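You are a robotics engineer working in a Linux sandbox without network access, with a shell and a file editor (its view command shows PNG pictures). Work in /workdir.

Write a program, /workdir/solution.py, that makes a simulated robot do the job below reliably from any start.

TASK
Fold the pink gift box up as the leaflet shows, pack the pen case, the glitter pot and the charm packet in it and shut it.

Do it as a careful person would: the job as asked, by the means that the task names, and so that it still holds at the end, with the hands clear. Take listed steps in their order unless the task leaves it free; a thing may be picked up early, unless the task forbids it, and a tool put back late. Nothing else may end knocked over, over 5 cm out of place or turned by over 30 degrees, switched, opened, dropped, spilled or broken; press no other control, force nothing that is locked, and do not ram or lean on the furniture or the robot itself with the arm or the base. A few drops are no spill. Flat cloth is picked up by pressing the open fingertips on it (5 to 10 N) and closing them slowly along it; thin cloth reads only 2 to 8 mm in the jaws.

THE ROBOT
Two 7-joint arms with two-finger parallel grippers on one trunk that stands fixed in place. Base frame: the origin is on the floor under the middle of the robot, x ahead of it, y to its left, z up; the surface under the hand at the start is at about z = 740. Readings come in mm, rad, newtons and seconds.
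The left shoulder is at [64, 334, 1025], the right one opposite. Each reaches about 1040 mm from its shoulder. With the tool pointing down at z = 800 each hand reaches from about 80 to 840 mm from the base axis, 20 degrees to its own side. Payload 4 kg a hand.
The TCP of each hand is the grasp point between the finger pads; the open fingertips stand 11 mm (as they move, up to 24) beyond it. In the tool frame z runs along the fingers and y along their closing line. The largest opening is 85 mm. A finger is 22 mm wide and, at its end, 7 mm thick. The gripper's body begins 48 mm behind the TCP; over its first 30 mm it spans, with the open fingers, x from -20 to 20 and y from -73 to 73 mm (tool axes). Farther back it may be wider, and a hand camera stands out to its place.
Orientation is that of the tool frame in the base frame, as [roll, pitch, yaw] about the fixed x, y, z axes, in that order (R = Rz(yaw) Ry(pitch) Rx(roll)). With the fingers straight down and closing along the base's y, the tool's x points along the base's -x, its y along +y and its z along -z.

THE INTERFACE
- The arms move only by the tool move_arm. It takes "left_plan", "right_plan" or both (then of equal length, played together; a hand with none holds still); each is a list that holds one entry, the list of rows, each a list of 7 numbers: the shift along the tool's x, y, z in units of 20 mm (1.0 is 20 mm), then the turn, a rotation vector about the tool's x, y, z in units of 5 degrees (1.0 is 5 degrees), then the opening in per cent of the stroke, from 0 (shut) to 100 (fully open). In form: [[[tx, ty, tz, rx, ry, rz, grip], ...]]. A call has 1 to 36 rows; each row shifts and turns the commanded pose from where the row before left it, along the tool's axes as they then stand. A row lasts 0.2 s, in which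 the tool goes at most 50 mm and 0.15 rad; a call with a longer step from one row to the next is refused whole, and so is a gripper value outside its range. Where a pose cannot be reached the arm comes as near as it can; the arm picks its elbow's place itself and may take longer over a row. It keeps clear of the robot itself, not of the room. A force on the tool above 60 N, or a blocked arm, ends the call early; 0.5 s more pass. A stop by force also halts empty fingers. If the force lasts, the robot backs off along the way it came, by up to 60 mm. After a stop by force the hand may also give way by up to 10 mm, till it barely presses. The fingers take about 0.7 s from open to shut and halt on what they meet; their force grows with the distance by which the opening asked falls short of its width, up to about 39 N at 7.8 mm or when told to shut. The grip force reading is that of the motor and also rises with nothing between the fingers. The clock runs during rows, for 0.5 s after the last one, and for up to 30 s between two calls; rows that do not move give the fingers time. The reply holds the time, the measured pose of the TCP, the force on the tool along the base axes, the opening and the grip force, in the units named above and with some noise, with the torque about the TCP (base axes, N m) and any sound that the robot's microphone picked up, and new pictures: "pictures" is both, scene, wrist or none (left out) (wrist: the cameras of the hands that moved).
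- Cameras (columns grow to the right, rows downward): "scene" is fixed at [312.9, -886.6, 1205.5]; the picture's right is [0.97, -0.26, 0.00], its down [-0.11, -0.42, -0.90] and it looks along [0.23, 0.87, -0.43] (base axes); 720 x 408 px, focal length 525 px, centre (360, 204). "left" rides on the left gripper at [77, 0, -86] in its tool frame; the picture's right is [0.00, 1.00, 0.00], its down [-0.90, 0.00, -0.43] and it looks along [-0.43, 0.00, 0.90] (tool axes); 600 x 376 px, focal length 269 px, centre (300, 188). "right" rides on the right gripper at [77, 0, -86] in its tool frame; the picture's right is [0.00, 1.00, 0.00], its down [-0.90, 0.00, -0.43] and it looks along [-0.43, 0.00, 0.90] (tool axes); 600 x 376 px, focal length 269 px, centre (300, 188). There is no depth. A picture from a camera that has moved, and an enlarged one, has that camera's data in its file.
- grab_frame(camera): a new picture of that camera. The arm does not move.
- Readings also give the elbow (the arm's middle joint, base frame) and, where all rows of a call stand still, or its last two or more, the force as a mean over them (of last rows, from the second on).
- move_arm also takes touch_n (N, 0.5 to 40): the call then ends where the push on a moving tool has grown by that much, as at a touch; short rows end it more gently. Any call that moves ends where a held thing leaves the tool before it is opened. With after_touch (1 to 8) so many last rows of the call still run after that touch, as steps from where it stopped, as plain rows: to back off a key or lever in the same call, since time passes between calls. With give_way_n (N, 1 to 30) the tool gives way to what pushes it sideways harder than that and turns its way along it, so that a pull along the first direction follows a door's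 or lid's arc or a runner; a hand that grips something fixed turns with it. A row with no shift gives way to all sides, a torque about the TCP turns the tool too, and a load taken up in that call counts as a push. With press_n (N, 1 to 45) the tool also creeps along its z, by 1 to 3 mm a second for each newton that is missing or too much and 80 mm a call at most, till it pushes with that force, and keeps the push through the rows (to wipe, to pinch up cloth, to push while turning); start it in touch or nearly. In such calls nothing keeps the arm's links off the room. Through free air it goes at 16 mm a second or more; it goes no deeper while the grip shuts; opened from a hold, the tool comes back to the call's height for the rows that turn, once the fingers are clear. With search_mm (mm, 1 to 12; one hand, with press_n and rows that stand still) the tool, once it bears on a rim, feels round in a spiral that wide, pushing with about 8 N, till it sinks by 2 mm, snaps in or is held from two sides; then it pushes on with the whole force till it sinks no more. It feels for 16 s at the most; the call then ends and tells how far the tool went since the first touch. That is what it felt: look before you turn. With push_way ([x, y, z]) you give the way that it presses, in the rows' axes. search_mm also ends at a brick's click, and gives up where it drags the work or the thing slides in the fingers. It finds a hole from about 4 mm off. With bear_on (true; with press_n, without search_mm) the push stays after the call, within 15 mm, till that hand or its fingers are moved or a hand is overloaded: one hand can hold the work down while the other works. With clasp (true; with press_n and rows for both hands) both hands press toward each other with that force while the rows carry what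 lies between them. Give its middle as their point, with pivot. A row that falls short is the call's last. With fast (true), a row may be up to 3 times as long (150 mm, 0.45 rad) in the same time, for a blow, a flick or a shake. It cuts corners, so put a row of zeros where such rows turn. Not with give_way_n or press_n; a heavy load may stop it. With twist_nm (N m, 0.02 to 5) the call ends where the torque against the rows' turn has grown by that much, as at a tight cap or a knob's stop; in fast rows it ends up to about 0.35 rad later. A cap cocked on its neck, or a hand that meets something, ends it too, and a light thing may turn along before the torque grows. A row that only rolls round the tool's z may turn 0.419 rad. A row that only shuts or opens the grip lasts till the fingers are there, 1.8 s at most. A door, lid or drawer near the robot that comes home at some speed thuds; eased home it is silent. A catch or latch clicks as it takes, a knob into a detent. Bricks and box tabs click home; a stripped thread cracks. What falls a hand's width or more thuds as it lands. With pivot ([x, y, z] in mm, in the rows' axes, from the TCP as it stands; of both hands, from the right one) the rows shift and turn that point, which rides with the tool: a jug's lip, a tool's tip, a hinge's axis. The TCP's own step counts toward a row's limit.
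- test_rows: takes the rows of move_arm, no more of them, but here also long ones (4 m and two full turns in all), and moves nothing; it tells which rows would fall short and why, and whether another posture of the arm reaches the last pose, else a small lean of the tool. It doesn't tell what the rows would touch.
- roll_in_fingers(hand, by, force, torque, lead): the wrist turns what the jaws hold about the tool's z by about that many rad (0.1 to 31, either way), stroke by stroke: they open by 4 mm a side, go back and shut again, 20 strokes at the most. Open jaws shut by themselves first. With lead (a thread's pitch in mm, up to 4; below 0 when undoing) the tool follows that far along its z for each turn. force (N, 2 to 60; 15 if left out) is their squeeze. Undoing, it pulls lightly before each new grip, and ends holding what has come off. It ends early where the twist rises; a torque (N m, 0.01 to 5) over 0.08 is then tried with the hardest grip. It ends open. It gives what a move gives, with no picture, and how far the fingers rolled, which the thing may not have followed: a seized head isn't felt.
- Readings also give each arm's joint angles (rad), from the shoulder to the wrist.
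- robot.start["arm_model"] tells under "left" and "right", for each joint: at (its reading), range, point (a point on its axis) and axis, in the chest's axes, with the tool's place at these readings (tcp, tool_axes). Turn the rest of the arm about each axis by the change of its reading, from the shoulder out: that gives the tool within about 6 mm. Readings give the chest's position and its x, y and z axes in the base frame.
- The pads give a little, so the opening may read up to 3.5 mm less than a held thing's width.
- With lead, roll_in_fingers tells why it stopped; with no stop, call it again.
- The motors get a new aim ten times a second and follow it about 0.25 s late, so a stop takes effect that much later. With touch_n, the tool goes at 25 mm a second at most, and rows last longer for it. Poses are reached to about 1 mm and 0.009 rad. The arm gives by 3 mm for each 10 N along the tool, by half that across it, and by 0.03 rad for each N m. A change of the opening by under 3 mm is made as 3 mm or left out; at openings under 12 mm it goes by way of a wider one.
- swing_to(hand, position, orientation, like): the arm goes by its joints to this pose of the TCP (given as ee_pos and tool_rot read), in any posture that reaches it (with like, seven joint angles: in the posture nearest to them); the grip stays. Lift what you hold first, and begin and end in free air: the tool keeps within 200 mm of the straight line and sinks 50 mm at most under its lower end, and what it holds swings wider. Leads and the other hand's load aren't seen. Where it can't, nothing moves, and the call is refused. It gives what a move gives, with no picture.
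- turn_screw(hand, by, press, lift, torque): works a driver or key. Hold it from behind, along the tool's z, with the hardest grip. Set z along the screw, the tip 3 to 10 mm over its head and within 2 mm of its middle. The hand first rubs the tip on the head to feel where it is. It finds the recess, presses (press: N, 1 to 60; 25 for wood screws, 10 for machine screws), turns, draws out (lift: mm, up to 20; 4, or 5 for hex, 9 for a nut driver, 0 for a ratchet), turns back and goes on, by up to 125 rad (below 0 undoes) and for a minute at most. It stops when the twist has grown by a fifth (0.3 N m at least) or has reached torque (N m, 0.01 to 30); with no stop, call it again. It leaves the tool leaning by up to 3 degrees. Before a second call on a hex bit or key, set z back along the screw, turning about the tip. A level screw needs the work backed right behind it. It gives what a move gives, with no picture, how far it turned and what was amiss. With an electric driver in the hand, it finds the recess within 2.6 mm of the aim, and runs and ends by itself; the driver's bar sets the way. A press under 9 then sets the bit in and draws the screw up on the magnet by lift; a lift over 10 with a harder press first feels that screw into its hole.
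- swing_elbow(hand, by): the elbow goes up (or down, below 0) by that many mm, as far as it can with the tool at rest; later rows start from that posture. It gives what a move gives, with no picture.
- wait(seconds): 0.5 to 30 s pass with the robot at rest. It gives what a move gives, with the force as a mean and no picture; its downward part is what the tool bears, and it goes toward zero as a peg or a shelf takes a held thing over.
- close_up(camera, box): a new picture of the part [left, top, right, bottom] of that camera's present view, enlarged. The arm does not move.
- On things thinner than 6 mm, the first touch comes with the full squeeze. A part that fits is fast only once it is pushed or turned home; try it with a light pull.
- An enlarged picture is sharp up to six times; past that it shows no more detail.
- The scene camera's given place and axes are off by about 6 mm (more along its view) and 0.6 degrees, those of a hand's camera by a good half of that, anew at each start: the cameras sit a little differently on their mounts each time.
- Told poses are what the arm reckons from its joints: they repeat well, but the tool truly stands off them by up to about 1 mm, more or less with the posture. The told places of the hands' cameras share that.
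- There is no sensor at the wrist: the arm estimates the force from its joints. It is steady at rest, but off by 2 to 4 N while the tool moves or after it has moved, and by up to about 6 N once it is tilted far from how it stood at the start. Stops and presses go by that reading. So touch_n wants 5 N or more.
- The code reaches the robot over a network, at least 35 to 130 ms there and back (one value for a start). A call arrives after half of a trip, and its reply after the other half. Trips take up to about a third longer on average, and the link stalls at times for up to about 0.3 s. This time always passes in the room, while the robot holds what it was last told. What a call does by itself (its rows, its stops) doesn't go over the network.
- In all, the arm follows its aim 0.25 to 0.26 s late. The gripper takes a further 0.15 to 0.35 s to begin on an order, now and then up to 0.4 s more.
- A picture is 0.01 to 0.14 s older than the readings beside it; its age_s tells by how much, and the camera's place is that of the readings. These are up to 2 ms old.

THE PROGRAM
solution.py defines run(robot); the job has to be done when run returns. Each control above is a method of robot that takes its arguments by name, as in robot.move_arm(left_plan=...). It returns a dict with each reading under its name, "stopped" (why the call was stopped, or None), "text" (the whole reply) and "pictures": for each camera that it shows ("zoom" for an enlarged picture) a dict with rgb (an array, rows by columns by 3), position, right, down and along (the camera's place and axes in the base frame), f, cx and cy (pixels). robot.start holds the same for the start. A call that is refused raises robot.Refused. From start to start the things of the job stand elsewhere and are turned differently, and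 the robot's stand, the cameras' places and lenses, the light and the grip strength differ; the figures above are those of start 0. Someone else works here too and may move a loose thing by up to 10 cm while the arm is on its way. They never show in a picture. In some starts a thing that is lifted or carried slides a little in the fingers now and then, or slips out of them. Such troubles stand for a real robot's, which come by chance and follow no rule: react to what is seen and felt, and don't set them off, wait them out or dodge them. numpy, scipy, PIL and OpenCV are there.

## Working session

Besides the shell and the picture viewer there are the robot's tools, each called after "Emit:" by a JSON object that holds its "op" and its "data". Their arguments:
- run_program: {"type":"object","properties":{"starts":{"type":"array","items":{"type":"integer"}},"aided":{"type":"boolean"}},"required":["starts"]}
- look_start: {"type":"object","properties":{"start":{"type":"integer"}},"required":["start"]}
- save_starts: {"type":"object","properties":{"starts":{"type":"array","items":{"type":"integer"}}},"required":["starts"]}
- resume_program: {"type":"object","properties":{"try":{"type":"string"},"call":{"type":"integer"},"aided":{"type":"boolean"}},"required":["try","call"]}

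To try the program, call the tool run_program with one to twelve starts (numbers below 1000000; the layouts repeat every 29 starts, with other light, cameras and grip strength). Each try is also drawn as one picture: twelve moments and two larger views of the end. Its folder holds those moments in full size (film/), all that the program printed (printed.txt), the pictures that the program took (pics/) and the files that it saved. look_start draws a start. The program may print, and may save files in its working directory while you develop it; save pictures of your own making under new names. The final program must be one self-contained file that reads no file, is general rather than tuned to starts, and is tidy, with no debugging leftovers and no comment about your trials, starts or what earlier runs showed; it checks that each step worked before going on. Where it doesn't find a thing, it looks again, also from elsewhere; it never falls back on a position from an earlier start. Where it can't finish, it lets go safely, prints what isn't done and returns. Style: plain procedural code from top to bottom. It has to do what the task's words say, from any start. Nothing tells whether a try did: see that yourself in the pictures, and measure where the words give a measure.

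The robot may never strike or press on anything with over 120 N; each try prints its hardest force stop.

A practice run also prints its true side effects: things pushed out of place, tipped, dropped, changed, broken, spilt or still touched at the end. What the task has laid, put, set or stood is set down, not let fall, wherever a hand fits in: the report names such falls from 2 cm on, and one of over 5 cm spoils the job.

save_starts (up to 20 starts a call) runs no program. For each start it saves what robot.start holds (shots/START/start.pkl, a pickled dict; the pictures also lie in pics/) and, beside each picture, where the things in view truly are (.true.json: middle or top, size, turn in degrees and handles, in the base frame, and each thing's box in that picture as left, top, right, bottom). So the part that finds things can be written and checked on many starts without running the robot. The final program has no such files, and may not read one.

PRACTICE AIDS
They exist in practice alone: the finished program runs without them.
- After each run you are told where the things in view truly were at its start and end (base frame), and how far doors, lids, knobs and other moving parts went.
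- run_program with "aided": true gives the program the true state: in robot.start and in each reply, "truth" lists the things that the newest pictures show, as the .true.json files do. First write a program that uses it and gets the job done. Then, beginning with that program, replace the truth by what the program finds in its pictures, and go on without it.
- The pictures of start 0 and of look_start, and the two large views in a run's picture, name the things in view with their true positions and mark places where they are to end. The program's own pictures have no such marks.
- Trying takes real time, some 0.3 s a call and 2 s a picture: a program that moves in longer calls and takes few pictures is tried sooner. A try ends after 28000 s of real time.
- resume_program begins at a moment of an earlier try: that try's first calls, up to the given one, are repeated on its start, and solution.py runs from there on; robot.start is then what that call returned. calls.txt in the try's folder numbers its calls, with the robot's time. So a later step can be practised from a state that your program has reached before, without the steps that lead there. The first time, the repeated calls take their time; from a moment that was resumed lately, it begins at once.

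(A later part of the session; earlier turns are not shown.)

```bash
cd /workdir && cat src/p4.py src/p5.py
```

```text
# ---------------------------------------------------------------- finding things and setting them out

def go_over(hand, x, y, height, camera):
    """Bring a hand over a place given in the base frame, its camera toward that heading."""
    travel(hand, tip(local(box, [x, y, TABLE + height]), tool(heading(camera - box["yaw"]))))


def survey():
    """Find the blank, and from its outline in several pictures how the hand cameras really sit."""
    pictures = robot.start["pictures"]
    first = [make_view(pictures["scene"])] + [make_view(pictures[NAME[hand]], hand) for hand in BOTH]
    scan_box(first, 260, np.arange(-72, 73, 6) - box["yaw"])
    for _ in range(3):
        go_to_look(BOTH, 60)
        views = take_views(BOTH)
        scan_box(views, 150, range(-40, 41, 4))
        for hand in BOTH:
            go_over(hand, box["x"] - 30, box["y"] + hand * 190, 260, 0)
        views += take_views(BOTH)
        if fit_box(views, calibrate=True):
            return views
    raise Trouble("the flat box is not to be found")


def find_item(name, views=()):
    """Note the item's place, from the given pictures or else from new ones around the box."""
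    near = items.get(name, {"x": box["x"], "y": box["y"], "yaw": 0.0})
    found = spot_item(name, near, 550, views) if views else None
    side = LEFT if near["y"] > box["y"] else RIGHT
    for hand in (side, -side):
        for x, y, camera in ((400, 280, 0), (520, 250, 0), (470, 260, -60), (330, 330, 20), (480, 380, -30)):
            if not found:
                go_over(hand, x, box["y"] + hand * y, 250, hand * camera)
                here = {"x": x, "y": box["y"] + hand * y, "yaw": 0.0}
                found = spot_item(name, here, 400, take_views([hand]))
    if not found:
        raise Trouble(f"the {name} is not to be found")
    items[name] = found


def room(point, but=None):
    """How far a point of the base frame lies beside the nearest item."""
    return min(np.linalg.norm(np.maximum(np.abs(local(state, point)) - ITEMS[name][1].max(axis=0), 0)[:2])
               for name, state in items.items() if name != but)


def clear_lane():
    """The y nearest to the box's at which the fingers have room on both sides of the blank."""
    sides = np.concatenate([place(state, ITEMS[name][1])[:, 1] for name, state in items.items()])
    low = max(sides[sides < box["y"]], default=-np.inf) + 195
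    high = min(sides[sides > box["y"]], default=np.inf) - 195
    return np.clip(box["y"], low, high) if low < high else (low + high) / 2


def carry_poses(hand, x, y):
    """The hand's poses while it takes the box along to (x, y) and turns it square to the robot."""
    position, axes, width = aim[hand]
    count = int(np.hypot(x - box["x"], y - box["y"]) / 8 + abs(box["yaw"]) / 2) + 2
    stages = np.linspace([box["x"], box["y"], box["yaw"]], [x, y, 0.0], count + 1)[1:]
    return [(place({"x": sx, "y": sy, "yaw": yaw}, local(box, position)), turn(Z, yaw - box["yaw"]) @ axes, width)
            for sx, sy, yaw in stages]


def lies_at(x, y):
    return abs(box["x"] - x) < 8 and abs(box["y"] - y) < 12 and abs(box["yaw"]) < 4


def slide_blank(x, y):
    """Take the flat blank lightly by its side edges and slide it to (x, y), square to the robot."""
    if lies_at(x, y):
        return True
    u = max(range(-50, 51, 10), key=lambda u: min(50, *(room(place(box, [u, s * 158, 0])) for s in BOTH)) + u / 20)
    for hand in BOTH:
        travel(hand, tip([u, hand * 156, 130], tool(U)))
    if not fit_box(take_views(BOTH)):
        raise Trouble("the blank has been moved")
    move_hands({hand: [tip([u, hand * 156, 50], tool(U))] for hand in BOTH})
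    move_hands({hand: [tip([u, hand * 156, 6], tool(U))] for hand in BOTH}, touch_n=10)
    move_hands({hand: [tip([u, hand * v, -1], tool(U)) for v in (156, 144)] for hand in BOTH}, step=4, still=1)
    move_hands({hand: carry_poses(hand, x, y) for hand in BOTH}, still=1)
    box.update(x=x, y=y, yaw=0.0)
    move_hands({hand: [shifted(hand, hand * 10 * V), shifted(hand, [0, hand * 10, 30])] for hand in BOTH}, step=8)
    look(BOTH, 60)
    return lies_at(x, y)


def slide_tray(x, y):
    """Take the box by its finished front wall and slide it to (x, y), square to the robot."""
    if lies_at(x, y):
        return True
    hand = -near_hand()
    axes = outward(hand)
    travel(hand, tip([-73, 0, 130], axes, width=40))
    move(hand, [tip([-73, 0, 25], axes, width=40)], touch_n=10)
    move(hand, [shifted(hand, width=0)], still=3)
    move(hand, carry_poses(hand, x, y), still=1)
    move(hand, [shifted(hand, width=40)], still=3)
    box.update(x=x, y=y, yaw=0.0)
    look(BOTH, 100)
    return lies_at(x, y)


# ---------------------------------------------------------------- folding

def near_hand():
    """The hand on whose side the box lies: it has the reach for the far end, the other for the near end."""
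    return LEFT if box["y"] > 0 else RIGHT


def finger_at(crease, way, axes, out, up):
    """The pose with the fingers' side facing a crease, `out` from it along `way`, and their end `up` high."""
    return against(crease + out * way + (up + 7 * abs(axes[2, 1])) * Z, -way, axes)


def bite(hand, crease, way, length, axes):
    """Push the fingertips on a flat panel's edge hard enough to lift it by friction; gives the overlap."""
    move(hand, [finger_at(crease, way, axes, length + 6, 60)])
    move(hand, [finger_at(crease, way, axes, length + 6, 8)], still=2, touch_n=10)
    rest, depth = force(hand), 7.0
    move(hand, [finger_at(crease, way, axes, out, -1.5) for out in (length + 6, length - depth)], step=4, still=2)
    for _ in range(4):
        felt = force(hand) - rest
        missing = 15 - (felt @ way - 0.4 * max(felt[2], 0))
        if missing < 2:
            break
        depth += np.clip(0.6 * missing, 2, 5)
        move(hand, [finger_at(crease, way, axes, length - depth, -1.5)], step=3, still=2)
    return depth


def bend_up(hand, name, along, length, axes, top, dwell):
    """Lift a panel by its edge, bend it to `top` and keep it there, so that the crease takes a set."""
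    _, point, way, _ = PANELS[name]
    crease = np.array([*point, 0.0]) + along

    def swept(radius, angle, beside=0.0):
        return finger_at(crease, way, axes, radius * cos(angle) + beside * sin(angle),
                         radius * sin(angle) + beside * (1 - cos(angle)))

    if box.get(name, 0.0) < 20:
        depth = bite(hand, crease, way, length, axes)
        move(hand, [swept(length - depth, angle) for angle in np.linspace(0, 45, 13)], step=10)
        move(hand, [finger_at(crease, way, axes, length + 4, up) for up in (0.7 * (length - depth), 1)], step=8)
    else:
        move(hand, [finger_at(crease, way, axes, length + 6, up) for up in (60, 1)], step=20)
    move(hand, [swept(length - 10, angle) for angle in np.linspace(2, 90, 16)], step=6)
    over = [swept(length - 10, angle, CARD / 2) for angle in np.linspace(92, top, 2 + int((top - 92) / 9))]
    move(hand, over, step=12)
    wait(dwell)
    move(hand, over[::-1] + [finger_at(crease, way, axes, 28, up) for up in (length - 5, 70)], step=15)


def bend_ear(hand, end, top):
    """Sweep the front (-1) or back (+1) ear of the hand's upright side inward."""
    def swept(angle, radius=40, up=14):
        return tip([end * (73.2 + radius * cos(angle)), hand * (91.6 - radius * sin(angle)), up], outward(hand))

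    move(hand, [swept(-75, 48, 74), swept(-75, 48)])
    move(hand, [swept(angle) for angle in np.linspace(-60, top, 16)], step=15)
    wait(7)
    move(hand, [swept(angle) for angle in np.linspace(top - 15, 45, 6)] + [swept(45, up=74)], step=20)


def fold_side(hand):
    """Stand one side up and turn its two ears in, while the other hand holds the base."""
    side, front_ear, back_ear = (f"{NAME[hand]} {part}" for part in ("side", "front ear", "back ear"))
    ears = {front_ear: np.arange(-60, 96, 5), back_ear: np.arange(-60, 96, 5)}
    hold(-hand, [0, -hand * 25, CARD], outward(-hand, 20), 38, 0)
    if box.get(side, 0.0) < 75:
        travel(hand, tip([0, hand * 150, 130], outward(hand)))
        bend_up(hand, side, 0 * U, 48, outward(hand), 175, 12)
        box.update({side: 88.0, front_ear: -40.0, back_ear: -40.0})
        look([hand], 0, {side: np.arange(0, 111, 4), **ears})
    if box[side] >= 75:
        travel(hand, tip([0, hand * 150, 130], outward(hand)))
        for name, end, top in ((front_ear, -1, 142), (back_ear, 1, 138)):
            if box[name] < 60:
                bend_ear(hand, end, top)
                box[name] = 92.0
    go_to_look([hand], 0)
    let_go(-hand)
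    look(BOTH, 0, ears)
    return box[side] >= 75 and box[front_ear] >= 60 and box[back_ear] >= 60


def raise_front(hand, v):
    """Lift the front wall by the inner wall's edge till it stands and the inner wall points inward."""
    crease, axes = np.array([-128, v, 0.0]), tool(U)
    travel(hand, tip([-170, v, 130], axes))
    depth = bite(hand, crease, -U, 49, axes)
    lifting = [(49 - depth + (depth - 4) * (angle / 65) ** 2, angle) for angle in np.linspace(0, 65, 18)]
    move(hand, [finger_at(crease, -U, axes, radius * cos(angle), radius * sin(angle))
                for radius, angle in lifting], step=10)
    standing = [(np.interp(angle, [33, 60], [79, 77]), angle) for angle in np.linspace(33, 116, 21)]
    move(hand, [against([-76.7 - radius * cos(angle), v, 1.4 + radius * sin(angle)], U, axes)
                for radius, angle in standing], step=12)


def roll_inner_wall(hand, v):
    """Roll the inner wall down with one open finger, then pinch both walls so that the tabs pass."""
    facing = np.array([sin(156), 0, cos(156)])
    move(hand, [against([-45, v, 68.7], facing, tool(heading(hand * angle))) for angle in np.linspace(0, 90, 13)])
    axes = outward(hand)

    def inner_pad(u, up, width):
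        return tip([u, v, up], axes, y=hand * width / 2, width=width)

    move(hand, [inner_pad(-45, 71.2, width) for width in (10, 25, 40, 55, 70)], still=2)
    rolling = [inner_pad(-69.7 + radius * sin(angle) + 1.4 * cos(angle), 48.5 - radius * cos(angle) + 1.4 * sin(angle),
                         width) for angle, radius, width in np.linspace([90, 30, 70], [35, 41, 48], 9)]
    move(hand, [inner_pad(-42, 60, 70)] + rolling, step=15, still=2)
    for u, up, width in ((-50, 12, 36), (-54, 11, 26)):
        move(hand, [inner_pad(u, up, width)], step=3, still=2)
    for u, width in ((-69, 18), (-71, 10), (-73, 0)):
        move(hand, [(tip([u, v, 11], axes, width=15)[0], axes, width)], step=3, still=3)
    move(hand, [shifted(hand, -6 * Z)], step=2, still=2)
    for width in (12, 34):
        move(hand, [shifted(hand, width=width)], still=4)
    move(hand, [shifted(hand, 70 * Z)], step=10)


def press_tabs(hand, v):
    """Press on the front wall's top to drive the tabs into their slots."""
    axes = outward(hand)
    move(hand, [tip([-73, v, 75], axes), tip([-73, v, 60], axes)], still=3)
    rest = force(hand)
    for up in (48, 44, 40, 36, 32):
        move(hand, [tip([-73, v, up], axes)], step=3, still=2)
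        if force(hand)[2] - rest[2] > 30:
            break
    wait(3)
    move(hand, [tip([-73, v, 75], axes)], step=15)


def fold_front():
    """Stand the front wall up and roll the inner wall over the ears till both tabs click home."""
    hand = -near_hand()
    hold(-hand, [35, -hand * 35, CARD], outward(-hand, 25), 38, -40)
    reading["clicks"] = 0
    raise_front(hand, hand * 10)
    roll_inner_wall(hand, hand * 10)
    for v in (10, 50, -30):
        if reading["clicks"] < 2:
            press_tabs(hand, hand * v)
    box.update({"front wall": 90.0, "wall top": 90.0, "inner wall": 90.0})
    go_to_look([hand], 0)
    let_go(-hand)
    look(BOTH, 0)
    return reading["clicks"] >= 2


def set_crease(hand, name, along, length, axes, hover, top, dwell, least):
    """Bend a panel of the held lid, further each time, till it rests at the `least` angle or more."""
    for _ in range(3):
        if box.get(name, 0.0) >= least:
            break
        if box.get(name, 0.0) > 20:
            top = min(top + 1.6 * (least + 3 - box[name]), 176)
        travel(hand, tip(hover, axes))
        move(hand, [tip([along[0] or 325, hover[1], 70], axes)])
        bend_up(hand, name, along, length, axes, top, dwell)
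        move(hand, [shifted(hand, (hover[1] - local(box, aim[hand][0])[1]) * V), tip(hover, axes)])
        box[name] = least + 4.0
        look([hand], 170, {name: np.arange(0, 111, 3)})
    return box[name] >= least


def fold_lid_panels(hand):
    """Crease the hand's wing of the lid; the near hand then creases the flap, but leaves it springy."""
    hold(-hand, [190, -hand * 25, CARD], outward(-hand, 20), 40, 170)
    done = set_crease(hand, f"{NAME[hand]} lid wing", 210 * U, 40.3, outward(hand), [210, hand * 145, 130], 156, 10, 86)
    if hand == box["near"]:
        axes = tool(U, hand * V, 10)
        done &= set_crease(hand, "lid flap", hand * 20 * V, 39.5, axes, [260, hand * 170, 130], 100, 5, 50)
    let_go(-hand)
    look(BOTH, 130)
    return done


def on_wing(hand, lean, angle, width=0.0):
    """The pose with the fingers astride the hand's wing when the back wall stands at that angle."""
    slope = 0.84 * angle
    point = [76.5 + 48 * cos(angle) + 70 * cos(slope) - 32 * sin(slope), hand * 86.7,
             1.4 + 48 * sin(angle) + 70 * sin(slope) + 32 * cos(slope)]
    return place(box, point), tool(U, U, lean - slope), width


def lift_lid():
    """Lift the lid by a wing, which breaks the crease of the back wall and spares the lid's own."""
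    hand, lean = min(((hand, lean) for hand in BOTH for lean in (4, 14, 24)),
                     key=lambda way: max(posture(way[0], on_wing(*way, angle))[1] for angle in (0, 70)))
    hold(-hand, [-10, -hand * 30, CARD], outward(-hand, 20), 25, 120)
    travel(hand, tip([160, hand * 86.7, 130], tool(U), width=45))
    move(hand, [(place(box, [205, hand * 86.7, 85]), tool(U, U, lean), 45), on_wing(hand, lean, 0, 45)], still=1)
    move(hand, [on_wing(hand, lean, 0)], still=3)
    move(hand, [on_wing(hand, lean, angle) for angle in np.linspace(3, 70, 18)], step=15)
    wait(4)
    move(hand, [on_wing(hand, lean, 70, 45)], still=4)
    move(hand, [shifted(hand, [-15, 0, 60]), (place(box, [120, hand * 150, 230]), tool(U), 45)])
    box["back wall"] = 23.0
    go_to_look([hand], 100)
    let_go(-hand)
    look(BOTH, 100, {"back wall": np.arange(0, 70, 2)})
    return box["back wall"] >= 14


def behind_lid(hand, angle):
    """The pose in which the fingers' side bears on the far edge of the lid when it stands at that angle."""
    return tip([76.5 + 190 * cos(angle), 0, max(190 * sin(angle) - 25, 10)], tool(U, hand * V, 10), x=-11)


def push_lid_up(hand, top):
    """Bring the fingers in from the side, behind the lid's far edge, and push the lid up to that angle."""
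    start = box["back wall"] - 12
    position, axes, _ = behind_lid(hand, start)
    behind = local(box, position) + 12 * U
    travel(hand, tip([220, hand * 190, 200], axes))
    move(hand, [(place(box, behind + shift), axes, 0) for shift in (hand * 170 * V + 25 * Z, 25 * Z, 0 * Z)])
    move(hand, [behind_lid(hand, angle) for angle in np.linspace(start, top, 2 + int((top - start) / 6))], step=25)


def stand_back_wall():
    """Push the lid and the back wall past upright, so that they stay raised by themselves."""
    hand = box["near"]
    hold(-hand, [-10, -hand * 30, CARD], outward(-hand, 20), 25, 120)
    push_lid_up(hand, 98)
    wait(8)
    move(hand, [behind_lid(hand, angle) for angle in np.linspace(90, 34, 7)], step=30)
    move(hand, [shifted(hand, [12, 0, 20]), shifted(hand, [12, hand * 170, 20]),
                tip([220, hand * 190, 200], aim[hand][1])])
    box["back wall"] = 44.0
    go_to_look([hand], 80)
    let_go(-hand)
    look(BOTH, 80, {"back wall": np.arange(0, 100, 2)})
    return box["back wall"] >= 30


# ---------------------------------------------------------------- packing

def park(hand):
    """Take a hand high and far out to its own side."""
    go_over(hand, 450, box["y"] + hand * 330, 280, 0)


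def grip_turn(name, hand):
    """The heading for the camera and the lean toward it with which the hand best takes the item."""
    state = items[name]
    length, width, _ = ITEMS[name][1].max(axis=0)
    between = 15 if len(ITEMS[name][1]) > 8 else 180 if length > width else 90
    turns = (state["yaw"] + np.arange(0, 360, between) + 180) % 360 - 180
    ease = -hand * 60 if length > width else 0

    def awkwardness(choice):
        camera, lean = choice
        centre = place(state, [0, 0, 4])
        fingers = [centre + side * (width + 16) * heading(camera + 90) for side in BOTH]
        space = min(min(room(finger, name), np.max(np.abs(local(box, finger))[:2] - [80, 94])) for finger in fingers)
        way = heading(camera - box["yaw"])
        strain = posture(hand, tip(local(box, centre), tool(way, way, lean)))[1]
        return max(22 - space, 0) + abs(camera - ease) / 30 + abs(lean) / 5 + 200 * strain

    return min(((camera, lean) for camera in turns if abs(camera - ease) <= 100 for lean in (0, 18, -18)),
               key=awkwardness)


def over_item(name, camera, lean, height, width):
    """The pose over the item's middle with the fingers' lowest corner at that height."""
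    way = heading(camera - box["yaw"])
    point = local(box, place(items[name], [0, 0, height + 11 * abs(sin(lean))]))
    return tip(point, tool(way, way, lean), width=width)


def pick(name, hand):
    """Look at the item from close by, grip it and lift it a little. Gives the tool's lean."""
    width = 2 * ITEMS[name][1][:, 1].max()
    for _ in range(4):
        camera, lean = grip_turn(name, hand)
        travel(hand, over_item(name, camera, lean, 150, STROKE))
        views = take_views([hand])
        move(hand, [over_item(name, camera, lean, 60, STROKE)], still=1)
        near = take_views([hand])
        found = spot_item(name, items[name], 80, views + near)
        if found and np.hypot(found["x"] - items[name]["x"], found["y"] - items[name]["y"]) < 12:
            break
        find_item(name, near)
    else:
        raise Trouble(f"the {name} does not keep its place")
    if len(ITEMS[name][1]) == 8:
        camera += (found["yaw"] - camera + 45) % 90 - 45
    items[name] = found
    move(hand, [over_item(name, camera, lean, 32, width + 22)], still=2)
    move(hand, [over_item(name, camera, lean, 3, width + 22)], touch_n=10)
    move(hand, [(*over_item(name, camera, lean, 3, width)[:2], width - 8)], still=4)
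    if abs(opening(hand) - width + 2) > 5:
        raise Trouble(f"the {name} is not in the fingers")
    return lean


def set_down(hand, pose, width):
    """Lower what is held till it bears, and let go of it there, unless it met something higher up."""
    try:
        move(hand, [pose], touch_n=6)
    except Trouble:
        if aim[hand][0][2] - pose[0][2] > 14:
            raise
    move(hand, [shifted(hand, width=width + 9)], still=4)
    move(hand, [shifted(hand, 70 * Z)], step=15)


def lies_packed(name):
    """Whether the item's whole outline is within the box's walls."""
    corners = local(box, place(items[name], ITEMS[name][1]))
    return np.all(np.abs(corners[:, :2] - [1, 0]) < [73, 91])


def pack(name):
    """Put one item at its place on the box's floor, and see that it lies there."""
    if lies_packed(name):
        return True
    hand = LEFT if items[name]["y"] > box["y"] else RIGHT
    length, half_width, _ = ITEMS[name][1].max(axis=0)
    width = 2 * half_width
    park(-hand)
    lean = pick(name, hand)
    gripped = aim[hand]
    way = -hand * V if length > half_width else U
    u, v = SPOTS[name]

    def in_box(height):
        return (*tip([u, v, height + 3 + 11 * abs(sin(lean))], tool(way, way, lean), width=width)[:2], gripped[2])

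    move(hand, [shifted(hand, 64 * Z)], step=20)
    move(hand, [in_box(64)], step=25, still=1)
    if opening(hand) < width - 7:
        raise Trouble(f"the {name} has slipped from the fingers")
    set_down(hand, in_box(CARD - 1.5), width)
    x, y, _ = place(box, [u, v, 0])
    items[name] = {"x": x, "y": y, "z": CARD, "yaw": box["yaw"] + 90 * (length > half_width)}
    look(BOTH, 0)
    find_item(name, take_views(BOTH))
    return lies_packed(name)


# ---------------------------------------------------------------- shutting

def on_lid(hand, angle, out):
    """The pose with the fingertips on the lid's outside, `out` from its crease, the back wall upright."""
    share = np.clip((angle - 100) / 30, 0, 1)
    point = [76.5 + out * cos(angle) + 1.4 * sin(angle), 0, 49.4 + out * sin(angle) - 1.4 * cos(angle)]
    return against(point, np.array([-sin(angle), 0, cos(angle)]), tool(U, hand * V + 1.5 * share * U, 10 + 8 * share))


def on_flap(lid, flap):
    """The pose with the fingertips on the flap's outside, for these slopes of the lid and of the flap."""
    point = [76.5 + 143 * cos(lid) + 26 * cos(flap) + 1.4 * sin(flap), 0,
             49.4 + 143 * sin(lid) + 26 * sin(flap) - 1.4 * cos(flap)]
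    return tip(point, tool(-U, -U, 12), x=-11)


def shut_lid():
    """Swing the lid over with one hand, tuck its flap behind the front wall with the other, press it home."""
    rear, front = box["near"], -box["near"]
    front_axes, rear_axes = tool(-U, -U, 12), tool(U, rear * V, 10)
    hold(front, [-83, 0, 49], front_axes, 22, 80)
    front_axes, rear_axes = tool(-U, -U, 12), tool(U, rear * V, 10)
    push_lid_up(rear, 89)
    move(rear, [on_lid(rear, angle, np.interp(angle, [105, 140], [112, 90])) for angle in np.linspace(95, 140, 12)],
         step=15, still=1)
    move(front, [tip([-100, 0, up], front_axes, x=-11) for up in (60, 105)], step=10)
    move(rear, [on_lid(rear, angle, out) for angle, out in np.linspace([143, 86], [158, 65], 6)], step=5, still=1)
    move(front, [on_flap(158, slope) for slope in np.linspace(195, 222, 5)], step=10, still=1)
    move(rear, [shifted(rear, [10, 0, 25])] + [tip([u, 0, up], rear_axes, x=-11) for u, up in ((95, 90), (90, 32))],
         step=15)
    move(rear, [tip([77, 0, 32], rear_axes, x=-11)], step=4, still=1)
    move(front, [on_flap(158, slope) for slope in np.linspace(226, 276, 15)], step=10, still=1)
    move(front, [on_flap(slope, 276) for slope in np.linspace(160, 167, 5)], still=1)
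    move(front, [shifted(front, [-18, 0, 2]), shifted(front, [-18, 0, 45])], step=6)
    move(front, [against([-40, 0, up], -Z, front_axes) for up in (100, 70)], step=10)
    move(front, [against([-40, 0, 50], -Z, front_axes)], step=3, still=2)
    wait(8)
    move(front, [against([-40, 0, 60], -Z, front_axes), against([-90, 0, 130], -Z, front_axes)], step=8)
    move(rear, [shifted(rear, 10 * U), shifted(rear, [40, 0, 100])], step=8)
    box.update({"back wall": 90.0, "lid": 90.0, "lid flap": 88.0})
    look(BOTH, 0, {"lid": np.arange(0, 96, 3)})
    return box["lid"] >= 84


def attempt(what, step, *arguments):
    """Do a step, and do it again from a fresh look until its own check passes."""
    for _ in range(3):
        try:
            if step(*arguments):
                return
            print(f"{what}: not right yet")
        except Trouble as trouble:
            print(f"{what}: {trouble}")
            clear_hands()
            look(BOTH, 60)
    raise Trouble(f"could not {what}")


def clear_hands():
    for hand in BOTH:
        let_go(hand)


def run(the_robot):
    global robot
    robot = the_robot
    note(robot.start)
    aim.update({hand: measured(hand) for hand in BOTH})
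    try:
        views = survey()
        edge = table_edge(views)
        for name in ITEMS:
            find_item(name, views[2:])
        farthest = place(box, np.vstack(box_solids(box)))[:, 0].max()
        attempt("set the blank square", slide_blank, max(min(445, farthest - 310), edge + 195), clear_lane())
        for hand in (RIGHT, LEFT):
            attempt(f"fold the {NAME[hand]} side and its ears", fold_side, hand)
        attempt("fold the front wall", fold_front)
        attempt("draw the box nearer", slide_tray, max(min(415, farthest - 340), edge + 80), box["y"])
        box["near"] = near_hand()
        for hand in (-box["near"], box["near"]):
            attempt("crease the lid's wings and flap", fold_lid_panels, hand)
        attempt("lift the lid", lift_lid)
        attempt("stand the back wall up", stand_back_wall)
        for name in ITEMS:
            attempt(f"pack the {name}", pack, name)
        attempt("shut the lid", shut_lid)
    except Trouble as trouble:
        print(f"Not done: {trouble}")
        clear_hands()
```

```bash
cd /workdir && cat dev/hooks.py dev/truth.py dev/off.py dev/reg.py dev/lg.sh dev/dry.py dev/e18.py; ls runs | tail; ls runs/041_start1 | head -100; nproc
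```

```text
# ======== dev hooks
import pickle as _pk, time as _tm
np.set_printoptions(precision=1,suppress=True,linewidth=200)
_T={}; _N=[0]; _K={}
import builtins as _b
def print(*a):
    with open('log.txt','a') as f: _b.print(*a,file=f)
def _truth(r):
    for e in r.get('truth',[]) or []: _T[e['name'].replace('pink gift box ','')]=e
_note=note
def note(reply):
    _truth(reply); _note(reply)
    for l in reply['text'].split('\n'):
        if l.startswith('heard') or 'reach' in l or 'short' in l: print('   TEXT',l[:200])
def take_views(hands):
    out=[]
    for hand in hands:
        r=robot.grab_frame(camera=NAME[hand]); _truth(r); out.append(make_view(r['pictures'][NAME[hand]],hand)); out[-1]['pic']=r['pictures'][NAME[hand]]
    return out
def _save(kind,views,**k):
    _N[0]+=1
    _pk.dump(dict(kind=kind,pics=[({**v['pic'],'rgb':cv2.imencode('.png',v['pic']['rgb'])[1]},v['hand']) for v in views if 'pic' in v],box=dict(box),mount={h:m.copy() for h,m in mount.items()},T=dict(_T),**k),open(f'v{_N[0]:03d}.pkl','wb'))
_short=lambda k:''.join(w[0] for w in k.split()).upper() if ' ' in k else k
_fit_box=fit_box
def fit_box(views,calibrate=False):
    _save('box',views,calibrate=calibrate); ok=_fit_box(views,calibrate); tb=true_box(_T) if _T else None
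    s=f"  v{_N[0]} t={reading['t']:.0f} n={len(views)} {'ok' if ok else 'BAD'} ({box['x']:.0f},{box['y']:.0f},{box['yaw']:.1f})"
    if tb:
        s+=' err '+str(np.array([box[k]-tb[k] for k in('x','y','yaw')]))
    for k in PANELS:
        now=(box.get(k,0),tb.get(k,0) if tb else 0)
        if max(abs(np.array(now)-_K.get(k,(0,0))))>2.5: s+=f" {_short(k)}={now[0]:.0f}"+(f"/{now[1]:.0f}" if tb else ''); _K[k]=now
    print(s)
    if calibrate: print('   mount',mount[1].round(2).tolist(),mount[-1].round(2).tolist())
    return ok
_spot=spot_item
def spot_item(name,near,reach,views):
    _save('item',views,name=name,near=near,reach=reach); r=_spot(name,near,reach,views)
    s=f"  v{_N[0]} {name} "+(f"({r['x']:.0f},{r['y']:.0f},{r['yaw']:.0f})" if r else 'NONE')
    if r and name in _T: t=_T[name]; s+=f" err {r['x']-t['centre'][0]:.1f} {r['y']-t['centre'][1]:.1f} {(r['yaw']-t['yaw']+45)%90-45:.1f} z={t['centre'][2]:.0f} tilt={t['tilt']}"
    print(s); return r
def _wrap(n,show=False):
    f=globals()[n]
    def g(*a,**k):
        r=f(*a,**k)
        if show: print(f'   {n} ->',np.round(r,1))
        else: print(f"   {n} done t={reading['t']:.0f}",_angles())
        return r
    globals()[n]=g
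_A={}
def _angles():
    ch={_short(k):e['now'] for k,e in _T.items() if 'now' in e and abs(e['now']-_A.get(_short(k),0))>2}; _A.update(ch); return ch
for n in('bite','table_edge','clear_lane'): _wrap(n,True)
for n in('raise_front','roll_inner_wall','press_tabs','push_lid_up'): _wrap(n)
_attempt=attempt
def attempt(what,step,*a):
    print('==',what,[round(float(x)) if not isinstance(x,str) else x for x in a]); _attempt(what,step,*a)
def true_box(T):
    ref={'left side':(0,91.6),'right side':(0,-91.6),'front wall':(-76.7,0),'back wall':(76.5,0)}
    A=[ref[k] for k in ref if k in T]; B=[T[k]['pivot'][:2] for k in ref if k in T]
    if 'pink gift box' not in T: return None
    b=T['pink gift box']; A.append((0,0)); B.append(b['centre'][:2])
    if 'lid' in T and 'back wall' in T: A.append((76.5+48.1*np.cos(np.radians(T['back wall']['now'])),0)); B.append(T['lid']['pivot'][:2])
    if 'lid flap' in T and abs(T.get('lid',{}).get('now',9))<3 and abs(T.get('back wall',{}).get('now',9))<3: A.append((267.5,0)); B.append(T['lid flap']['pivot'][:2])
    A=np.array(A,float); B=np.array(B,float); a=A-A.mean(0); c=B-B.mean(0)
    yaw=np.arctan2(np.sum(a[:,0]*c[:,1]-a[:,1]*c[:,0]),np.sum(a*c)) if len(A)>2 else np.radians(b['yaw']+90)
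    R=np.array([[np.cos(yaw),-np.sin(yaw)],[np.sin(yaw),np.cos(yaw)]]); o=B.mean(0)-R@A.mean(0)
    return {'x':o[0],'y':o[1],'yaw':np.degrees(yaw),**{k:T[k]['now'] for k in PANELS if k in T}}
import sys,json,pickle,time,glob,numpy as np,cv2
np.set_printoptions(precision=1,suppress=True,linewidth=200)
exec(open('/workdir/src/p1.py').read()+open('/workdir/src/p2.py').read())
exec(open('/workdir/dev/truth.py').read())
def load(s):
    st=pickle.load(open(f'/workdir/shots/{s}/start.pkl','rb')); T={}
    for c in('scene','left','right'):
        for e in json.load(open(f'/workdir/shots/{s}/pics/000_{c}.true.json'))['things']: T[e['name'].replace('pink gift box ','')]=e
    return st,T
def paint(view):
    im=np.zeros(view['pink'].shape+(3,),np.uint8)
    for k,c in(('table',(60,140,60)),('pink',(180,150,255)),('teal',(255,255,0)),('purple',(255,0,120)),('yellow',(0,255,255))): im[view[k]]=c
    return im
def draw(im,view,solids,col=(255,255,255)):
    b,n=outline_points(view,solids)
    for p in b@project(view,np.vstack(solids)):
        if 0<=p[0]<im.shape[1]-1 and 0<=p[1]<im.shape[0]-1: im[int(round(p[1])),int(round(p[0]))]=col
    return im
def sheet(ims,cols,sc=1):
    H=max(i.shape[0] for i in ims); W=max(i.shape[1] for i in ims)
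    ims=[np.pad(i,((0,H-i.shape[0]+2),(0,W-i.shape[1]+2),(0,0))) for i in ims]
    while len(ims)%cols: ims.append(ims[0]*0)
    cv2.imwrite('/workdir/pics/a.png',cv2.resize(np.vstack([np.hstack(ims[i:i+cols]) for i in range(0,len(ims),cols)]),None,fx=sc,fy=sc,interpolation=cv2.INTER_AREA if sc<1 else cv2.INTER_CUBIC))
def rec(run,n):
    d=pickle.load(open(glob.glob(f'/workdir/runs/{run:03d}_*/**/v{n:03d}.pkl' if isinstance(run,int) else f'/workdir/runs/{run}/**/v{n:03d}.pkl',recursive=True)[0],'rb'))
    for h in BOTH: mount[h]=d['mount'][h].copy()
    box.clear(); box.update(d['box']); d['views']=[]
    for p,h in d['pics']:
        p={**p,'rgb':cv2.imdecode(p['rgb'],1)}; v=make_view(p,h); v['bgr']=p['rgb'][...,::-1].copy(); d['views'].append(v)
    return d
# regression on saved views: python3 dev/reg.py kind run...
exec(open('/workdir/dev/off.py').read())
import os
for run in sys.argv[2:]:
  for dd in sorted(glob.glob(f'/workdir/runs/{run}*')):
    out=[]
    for f in sorted(glob.glob(dd+'/v*.pkl')):
        n=int(f[-7:-4])
        if pickle.load(open(f,'rb'))['kind']!=sys.argv[1]: continue
        d=rec(os.path.basename(dd),n); T=d['T']
        if d['kind']=='item':
            r=spot_item(d['name'],d['near'],max(80,d['reach']),d['views']); t=T.get(d['name'])
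            out.append(f"{n}{d['name'][0]}:"+('NONE' if not r else f"{r['x']-t['centre'][0]:.0f},{r['y']-t['centre'][1]:.0f}"+(f",{(r['yaw']-t['yaw']+45)%90-45:.0f}" if d['name'][0]!='g' else '')))
        else:
            ok=fit_box(d['views'],d['calibrate']); tb=true_box(T)
            out.append(f"{n}:"+(','.join(f"{box[k]-tb[k]:.1f}" for k in('x','y','yaw')) if ok else 'BAD'))
    print(os.path.basename(dd),' '.join(out))
# lg.sh run-prefix [grep pattern]
for d in /workdir/runs/$1*; do echo "#### $(basename $d)"; if [ -n "$2" ]; then grep -E "$2" $d/log.txt; else cat $d/log.txt; fi | cut -c1-200; done
# dry run: checks reach (wrist distance) and wrist roll for every commanded pose
import sys,pickle,json,numpy as np,traceback,inspect
src=''.join(open(f'/workdir/src/p{i}.py').read() for i in range(1,10) if __import__('os').path.exists(f'/workdir/src/p{i}.py'))
def dry(x0,y0,yaw,its,edge,tag):
    G={}; exec(src,G); st=pickle.load(open('/workdir/shots/12/start.pkl','rb'))
    Rot=G['Rotation']; worst={}; Q={1:np.array(st['left_joint angles']),-1:np.array(st['right_joint angles'])}
    lim=np.array(st['arm_model']['left']['range'])
    def where():
        n=[f.function for f in inspect.stack()[2:] if f.filename=='<string>' and f.function not in('move','move_hands','travel','rise','<listcomp>','attempt','run','<lambda>')]
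        return '/'.join(n[::-1])
    def check(h,p,R,w):
        d=p-310*R[:,2]-np.array([64,h*334,1025]); r=np.linalg.norm(d)
        az=np.degrees(np.arctan2(R[1,0],R[0,0])-np.arctan2(-d[1],-d[0])); az=abs((az+180)%360-180)
        for k,bad,val in(('far',r>722,r),('near',r<280,-r),('roll',az<22,-az)):
            if bad and not w.startswith('survey/go_to_look'): worst[(w,h,k)]=max(worst.get((w,h,k),-1e9),round(val))
    class R:
        start=st; Refused=KeyError; pose={h:G['measured'].__call__ for h in ()}
        def reply(s):
            r={'text':'heard: click','stopped':None,'t':0}
            for h,n in G['NAME'].items():
                p,A,w=P[h]; r[n+'_ee_pos']=p; r[n+'_tool_rot']=Rot.from_matrix(A).as_euler('xyz'); r[n+'_gripper_width']=s.width or w
                r[n+'_contact_force']=[0,0,max(0,767-p[2])*2]
            return r
        width=0
        def move_arm(s,pictures=None,**k):
            w=where()
            for h,n in G['NAME'].items():
                for row in k.get(n+'_plan',[[]])[0]:
                    assert np.linalg.norm(row[:3])<=2.5 and np.linalg.norm(row[3:6])*5<8.59 and 0<=row[6]<=100,row
                    json.dumps(row); p,A,_=P[h]; P[h]=(p+A@row[:3]*20,A@Rot.from_rotvec(np.array(row[3:6])*5,degrees=True).as_matrix(),row[6]*.85); check(h,*P[h][:2],w)
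            C[0]+=1; return s.reply()
        def swing_to(s,hand,position,orientation,like):
            h=1 if hand=='left' else -1; P[h]=(np.array(position),Rot.from_euler('xyz',orientation).as_matrix(),P[h][2]); check(h,*P[h][:2],where()+'~'); C[0]+=1; return s.reply()
        def wait(s,seconds): return s.reply()
    C=[0]; rob=R()
    P={h:(np.array(st[n+'_ee_pos']),Rot.from_euler('xyz',st[n+'_tool_rot']).as_matrix(),85) for h,n in G['NAME'].items()}
    G['box'].update(x=x0,y=y0,yaw=yaw)
    G.update(take_views=lambda hs:[0]*len(hs),make_view=lambda *a:0,scan_box=lambda *a:0,scan_crease=lambda *a:0,fit_box=lambda *a,**k:True,table_edge=lambda v:edge)
    def spot(name,near,reach,views):
        if reach<200: rob.width=2*G['ITEMS'][name][1][:,1].max(); return dict(near)
        return dict(near) if name in G['items'] else dict(zip(('x','y','yaw'),its[name]))
    G['spot_item']=spot; real=G['posture']; G['posture']=lambda h,p: (np.zeros(7),0) if inspect.stack()[1].function=='travel' else real(h,p)
    G['run'](rob); print(tag,(x0,y0,yaw),'calls',C[0],{f'{w}:{h}:{k}':abs(v) for (w,h,k),v in worst.items()})
if __name__=='__main__':
    for s in map(int,sys.argv[1:]):
        T={e['name']:e for c in('scene','left','right') for e in json.load(open(f'/workdir/shots/{s}/pics/000_{c}.true.json'))['things']}
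        b=T['pink gift box']; x0,y0=b['centre'][:2]
        dry(x0,y0,b['yaw']+90,{n:(*T[n]['centre'][:2],T[n]['yaw']+(90 if n=='pen case' else 0)) for n in('pen case','glitter pot','charm packet')},x0-(254 if x0>560 else 240),s)
def run(robot):
    init(robot); boxframe(); ang('start'); h='right'; o='left'; v=0
    RB=lean(-U,12,-U); swing(o,*low((-83,v,130),RB)[:2]); hold2(o,-83,v,RB,z=49,N=22); boxframe(); ang('hold')
    R0=lean(-V,10,U); swing(h,P(250,v,220),R0)
    E=lambda u,z: at((u,v,z),R0,-11)
    mv(h,[E(76.5+190*cosd(a),190*sind(a)-25) for a in np.linspace(28,89,10)],step=25); ang('top')
    def lid(b,s):
        R=lean(-V+1.5*U*np.clip((b-100)/30,0,1),10+8*np.clip((b-100)/30,0,1),U)
        return onto(np.array([76.5+s*cosd(b)+1.4*sind(b),v,49.4+s*sind(b)-1.4*cosd(b)]),np.array([-sind(b),0,cosd(b)]),R)
    mv(h,[lid(b,np.interp(b,[105,140],[112,90])) for b in np.linspace(95,140,12)],step=15,still=1); ang('140')
    p,R=S[o]; mv(o,[(p+[0,0,16],R),at((-100,v,60),RB,-11),at((-100,v,105),RB,-11)],step=10); ang('B off')
    mv(h,[lid(b,np.interp(b,[140,158],[90,65])) for b in np.linspace(143,158,6)],step=5,still=1); ang('158'); zoom(P(0,0,60),110)
    def flap(b,t,l=26): return at((76.5+143*cosd(b)+l*cosd(t)+1.4*sind(t),v,49.4+143*sind(b)+l*sind(t)-1.4*cosd(t)),RB,-11)
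    mv(o,[flap(158,t) for t in np.linspace(195,222,5)],step=10,still=1); ang('taken')
    p,R=S[h]; mv(h,[(p+[10,0,25],R),at((95,v,90),R,-11),at((90,v,32),R,-11)],step=15); ang('A off')
    mv(h,[at((77,v,32),R,-11)],step=4,still=1); ang('A back'); zoom(P(0,0,60),110)
    for t0,t1 in ((226,240),(244,258),(262,276)):
        mv(o,[flap(158,t) for t in np.linspace(t0,t1,5)],step=10,still=1); ang(f'flap {t1}')
    zoom(P(0,0,60),110)
    mv(o,[flap(b,276) for b in (160,162,164,166,167)],still=1); ang('167')
    p,R=S[o]; mv(o,[(p+[-18,0,2],R),(p+[-18,0,45],R)],step=6); ang('B off'); zoom(P(0,0,60),110)
    mv(o,[low((-40,v,100),RB),low((-40,v,70),RB)],step=10)
    for z in (58,50,44):
        mv(o,[low((-40,v,z),RB)],step=4,still=1); ang(f'down {z}')
    wait(8)
    mv(o,[low((-40,v,60),RB),low((-90,v,130),RB)],step=8); ang('rel')
    p,R=S[h]; mv(h,[(p+[10,0,0],R),(p+[40,0,100],R)],step=8); ang('rel'); zoom(P(0,0,60),110)
    wait(25); ang('later'); zoom(P(0,0,60),110)
033_start12
034_start12
035_start12
036_start12
037_start12
038_start12
039_start12
040_start12
041_start1
041_start9
calls.txt
film
film.png
log.txt
pics
printed.txt
solution.py
v001.pkl
v002.pkl
v003.pkl
v004.pkl
v005.pkl
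v006.pkl
v007.pkl
v008.pkl
v009.pkl
v010.pkl
v011.pkl
v012.pkl
v013.pkl
v014.pkl
v015.pkl
v016.pkl
v017.pkl
v018.pkl
v019.pkl
v020.pkl
v021.pkl
v022.pkl
v023.pkl
v024.pkl
v025.pkl
v026.pkl
v027.pkl
v028.pkl
v029.pkl
v030.pkl
v031.pkl
v032.pkl
v033.pkl
v034.pkl
v035.pkl
v036.pkl
v037.pkl
v038.pkl
v039.pkl
v040.pkl
v041.pkl
v042.pkl
v043.pkl
v044.pkl
v045.pkl
v046.pkl
v047.pkl
v048.pkl
v049.pkl
v050.pkl
v051.pkl
v052.pkl
v053.pkl
v054.pkl
v055.pkl
v056.pkl
v057.pkl
v058.pkl
v059.pkl
v060.pkl
v061.pkl
v062.pkl
v063.pkl
2
```

```bash
cd /workdir && cat runs/041_start1/log.txt | cut -c1-220 | tail -120
```

```text
  v1 t=35 n=4 ok (555,-119,-35.9) err [ 1.   0.5 -0.2]
   mount [2.96, -1.12, 5.83, -0.13, 0.08, -0.22] [-4.22, 0.07, 0.34, -0.3, -0.16, -0.09]
   table_edge -> 299.5
  v2 pen case (566,240,22) err -0.3 -1.7 0.9 z=749 tilt=0
  v3 glitter pot (425,-334,0) err 0.0 1.6 -2.0 z=750 tilt=0
  v4 charm packet (525,-339,7) err 0.4 1.9 -0.5 z=749 tilt=0
   clear_lane -> -116.1
== set the blank square [494, -116]
  v5 t=43 n=2 ok (556,-119,-35.9) err [ 1.3  0.2 -0.2]
  v6 t=69 n=2 ok (495,-116,-0.2) err [-3.7  4.6 19.1]
== fold the right side and its ears [-1]
  v7 t=86 n=1 ok (495,-116,-0.2) err [-3.9  4.2 19.1]
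   bite -> 10.3
  v8 t=128 n=1 ok (495,-116,-0.0) err [-3.9  3.8 19.4] RS=93/96 RFE=-43/-45 RBE=-43/-45
  v9 t=169 n=2 ok (496,-114,-1.0) err [-4.3  4.3 19. ] RS=91/88 RFE=98/98 RBE=96/94
== fold the left side and its ears [1]
  v10 t=185 n=1 ok (496,-113,-1.0) err [-4.3  5.  18.9]
   bite -> 14.3
  v11 t=228 n=1 ok (496,-115,-0.9) err [-4.6  4.1 18.9] LS=94/96 LFE=-45/-44 LBE=-44/-44 RFE=101/98
  v12 t=272 n=2 ok (496,-115,-0.9) err [-4.2  3.9 18.9] LS=89/88 LFE=98/96 LBE=94/93
== fold the front wall []
  v13 t=287 n=1 ok (496,-114,-0.9) err [-5.   4.6 18.9]
   bite -> 12.9
   raise_front done t=310 {'LFE': 95.8, 'LS': 87.9, 'IW': 18.1, 'WT': 64.6, 'FW': 73.5, 'RBE': 93.6, 'RS': 88.0, 'LBE': 93.1, 'RFE': 98.0}
   roll_inner_wall done t=333 {'LFE': 89.6, 'LS': 91.5, 'IW': 106.3, 'WT': 72.4, 'FW': 89.7, 'RS': 91.5, 'RFE': 89.6}
   TEXT heard: click, click
   press_tabs done t=348 {'IW': 92.5, 'WT': 86.6}
  v14 t=356 n=2 ok (498,-117,-1.0) err [-4.1  3.2 18.9] FW=90/89 WT=87/87 IW=90/92 LS=92/92 LFE=98/90 RS=95/92 RFE=101/90
== draw the box nearer [415, -117]
  v15 t=379 n=2 ok (417,-117,-0.0) err [-13.8   6.7  16.6]
== crease the lid's wings and flap [1]
  v16 t=395 n=1 ok (417,-117,0.2) err [1.8 0.1 0.3]
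   bite -> 14.0
  v17 t=436 n=1 ok (419,-117,-0.5) err [ 1.6 -0.6  0. ] LLW=99/88
  v18 t=445 n=2 ok (418,-117,-0.7) err [ 1.9  0.2 -0.1] LLW=92/88
== crease the lid's wings and flap [-1]
  v19 t=461 n=1 BAD (418,-117,-0.7) err [ 1.6  0.1 -0.1]
  v20 t=461 n=1 BAD (418,-117,-0.7) err [ 1.6  0.1 -0.1]
  v21 t=465 n=1 ok (418,-117,-0.8) err [ 1.7  0.1 -0.2] WT=85/85
   bite -> 14.2
  v22 t=506 n=1 BAD (418,-117,-0.8) err [ 1.2 -0.3 -0.4] RLW=99/89
  v23 t=506 n=1 BAD (418,-117,-0.8) err [ 1.2 -0.3 -0.4]
  v24 t=508 n=1 ok (419,-116,-0.8) err [ 1.6  0.4 -0.5]
   bite -> 10.7
  v25 t=550 n=1 BAD (419,-116,-0.8) err [ 2.3 -0.3 -0.3] LF=57/53
  v26 t=550 n=1 BAD (419,-116,-0.8) err [ 2.3 -0.3 -0.3]
  v27 t=553 n=1 ok (419,-116,-1.1) err [ 2.3  0.  -0.5]
  v28 t=560 n=2 ok (419,-115,-1.0) err [ 2.6  0.3 -0.3] RLW=94/89
== lift the lid []
  v29 t=576 n=1 ok (418,-115,-0.8) err [ 2.  -0.7  0.1]
  v30 t=626 n=2 ok (418,-115,-0.7) err [ 1.6 -0.2 -0.1] WT=82/85 BW=20/21 RLW=91/89
== stand the back wall up []
  v31 t=642 n=1 ok (418,-115,-1.0) err [ 1.8 -0.1 -0.2]
   push_lid_up done t=656 {'RLW': 89.2, 'BW': 90.6, 'LLW': 84.9, 'lid': 7.2, 'LF': 53.1}
  v32 t=683 n=2 ok (414,-117,-3.2) err [ 0.8 -0.7 -0.1] BW=44/44 LLW=90/85
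== pack the pen case ['pen case']
  v33 pen case (566,242,21) err 0.4 -0.3 0.3 z=749 tilt=0
pack the pen case: a move ended early: stopped in row 1 (left hand): the force on the tool changed by as much as was asked; the commanded pose now lies on the row's line, as far along as the tool got
  v34 t=734 n=2 ok (408,-141,-12.2) err [ 0.8 -0.1 -0.1]
   TEXT heard: thud
  v35 pen case NONE
  v36 pen case NONE
  v37 pen case (468,-18,-74) err -0.6 -4.4 2.3 z=779 tilt=24
  v38 pen case (472,-10,-68) err 2.6 4.1 8.0 z=779 tilt=24
pack the pen case: a move ended early: stopped in row 7 (left hand): the held thing left the tool; the commanded pose is now the measured one
  v39 t=793 n=2 ok (407,-141,-12.2) err [ 0.5 -0.1  0. ] WT=79/85
  v40 pen case NONE
  v41 pen case (448,-142,-93) err 0.2 -1.4 -0.9 z=752 tilt=0
  v42 pen case (448,-142,-92) err -0.3 -1.3 -0.5 z=752 tilt=0
  v43 t=850 n=2 ok (407,-141,-12.2) err [-0.2 -0.1  0. ]
  v44 pen case (445,-154,78) err -0.3 -5.6 -0.1 z=752 tilt=0
== pack the glitter pot ['glitter pot']
  v45 glitter pot (425,-334,0) err -0.4 1.9 -2.0 z=750 tilt=0
  v46 t=896 n=2 ok (407,-141,-12.2) err [-0.1 -0.2  0. ] WT=76/85
  v47 glitter pot (395,-101,-12) err 1.7 -0.5 -3.2 z=753 tilt=0
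== pack the charm packet ['charm packet']
  v48 charm packet (525,-339,8) err -0.5 2.0 0.2 z=749 tilt=0
  v49 t=942 n=2 ok (407,-141,-12.2) err [-0.4 -0.2  0. ]
  v50 charm packet (380,-166,-13) err 1.1 1.2 -1.3 z=752 tilt=0
== shut the lid []
  v51 t=968 n=1 ok (409,-142,-12.4) err [ 1.5 -0.5 -0.4]
   push_lid_up done t=979 {'BW': 42.0}
  v52 t=1040 n=2 BAD (409,-142,-12.4) err [ 55.7 -12.7   1.7] BW=90/18 lid=0/51 LF=88/55 LS=93/89 LLW=92/75
  v53 t=1040 n=2 BAD (359,-132,-12.4) err [ 5.7 -2.7  1.7]
  v54 t=1045 n=2 BAD (409,-142,-12.4) err [ 55.7 -12.7   1.7]
  v55 t=1045 n=2 BAD (419,-142,-12.4) err [ 65.7 -12.7   1.7]
  v56 t=1052 n=2 BAD (409,-142,-12.4) err [ 55.7 -12.7   1.7]
  v57 t=1052 n=2 BAD (409,-142,-12.4) err [ 55.7 -12.7   1.7]
shut the lid: the box is not to be made out
  v58 t=1058 n=2 BAD (409,-142,-12.4) err [ 55.7 -12.7   1.7] lid=90/51
  v59 t=1058 n=2 BAD (359,-132,-12.4) err [ 5.7 -2.7  1.7]
  v60 t=1064 n=2 BAD (409,-142,-12.4) err [ 55.7 -12.7   1.7]
  v61 t=1064 n=2 BAD (359,-132,-12.4) err [ 5.7 -2.7  1.7]
  v62 t=1072 n=2 BAD (409,-142,-12.4) err [ 55.7 -12.7   1.7]
  v63 t=1072 n=2 BAD (359,-132,-12.4) err [ 5.7 -2.7  1.7]
Not done: the box is not to be made out
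```

```bash
cd /workdir && ls runs/041_start1/film runs/041_start1/pics | head -60; awk '{print}' runs/041_start1/calls.txt | cut -c1-170 | sed -n '255,345p'
```

```text
runs/041_start1/film:
00_0s.png
01_47s.png
02_90s.png
03_121s.png
04_173s.png
05_249s.png
06_349s.png
07_480s.png
08_664s.png
09_787s.png
10_923s.png
11_1076s.png

runs/041_start1/pics:
000_left.json
000_left.png
000_right.json
000_right.png
000_scene.json
000_scene.png
007_left.json
007_left.png
008_right.json
008_right.png
013_left.json
013_left.png
014_right.json
014_right.png
018_left.json
018_left.png
019_right.json
019_right.png
033_left.json
033_left.png
034_right.json
034_right.png
044_right.json
044_right.png
064_right.json
064_right.png
084_left.json
084_left.png
085_right.json
085_right.png
095_left.json
095_left.png
113_left.json
113_left.png
132_left.json
132_left.png
133_right.json
133_right.png
142_left.json
142_left.png
181_left.json
181_left.png
182_right.json
182_right.png
194_left.json
255 597.0 s wait
256 599.2 s move_arm
257 605.8 s move_arm
258 607.7 s move_arm
259 620.2 s swing_to
260 621.4 s move_arm
261 622.6 s move_arm
262 625.0 s swing_to
263 625.8 s swing_to
264 625.9 s grab_frame
265 626.0 s grab_frame
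266 629.1 s swing_to
267 634.9 s move_arm
268 636.9 s move_arm
269 638.0 s move_arm
270 639.4 s move_arm
271 640.6 s move_arm
272 641.6 s swing_to
273 641.6 s grab_frame
274 648.5 s swing_to
275 652.0 s move_arm
276 655.8 s move_arm
277 664.4 s wait
278 668.3 s move_arm
279 671.4 s move_arm
280 677.6 s swing_to
281 678.8 s move_arm
282 680.1 s move_arm
283 682.5 s swing_to
284 683.3 s swing_to
285 683.4 s grab_frame
286 683.5 s grab_frame
287 691.3 s swing_to
288 694.0 s move_arm
289 699.1 s swing_to
290 699.2 s grab_frame
291 700.6 s move_arm
292 700.7 s grab_frame
293 705.0 s move_arm
294 706.7 s move_arm
295 708.8 s move_arm
296 710.1 s move_arm
297 714.1 s move_arm
298 715.8 s move_arm
299 716.6 s move_arm
300 717.7 s move_arm
301 718.7 s move_arm
302 719.9 s move_arm
303 728.1 s swing_to
304 734.1 s swing_to
305 734.2 s grab_frame
306 734.3 s grab_frame
307 741.9 s swing_to
308 744.4 s move_arm
309 749.6 s swing_to
310 749.7 s grab_frame
311 751.1 s move_arm
312 751.2 s grab_frame
313 752.6 s move_arm
314 754.4 s move_arm
315 756.2 s swing_to
316 756.3 s grab_frame
317 758.3 s move_arm
318 762.2 s swing_to
319 762.3 s grab_frame
320 763.7 s move_arm
321 763.8 s grab_frame
322 766.1 s move_arm
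323 767.8 s move_arm
324 769.9 s move_arm
325 771.4 s move_arm
326 773.4 s move_arm
327 774.7 s move_arm
328 775.7 s move_arm
329 776.4 s move_arm
330 777.8 s move_arm
331 787.0 s swing_to
332 793.0 s swing_to
333 793.1 s grab_frame
334 793.2 s grab_frame
335 799.8 s swing_to
336 801.7 s move_arm
337 810.0 s swing_to
338 810.1 s grab_frame
339 811.4 s move_arm
340 811.5 s grab_frame
341 813.2 s move_arm
342 815.0 s swing_to
343 815.1 s grab_frame
344 816.5 s move_arm
345 816.6 s grab_frame
```

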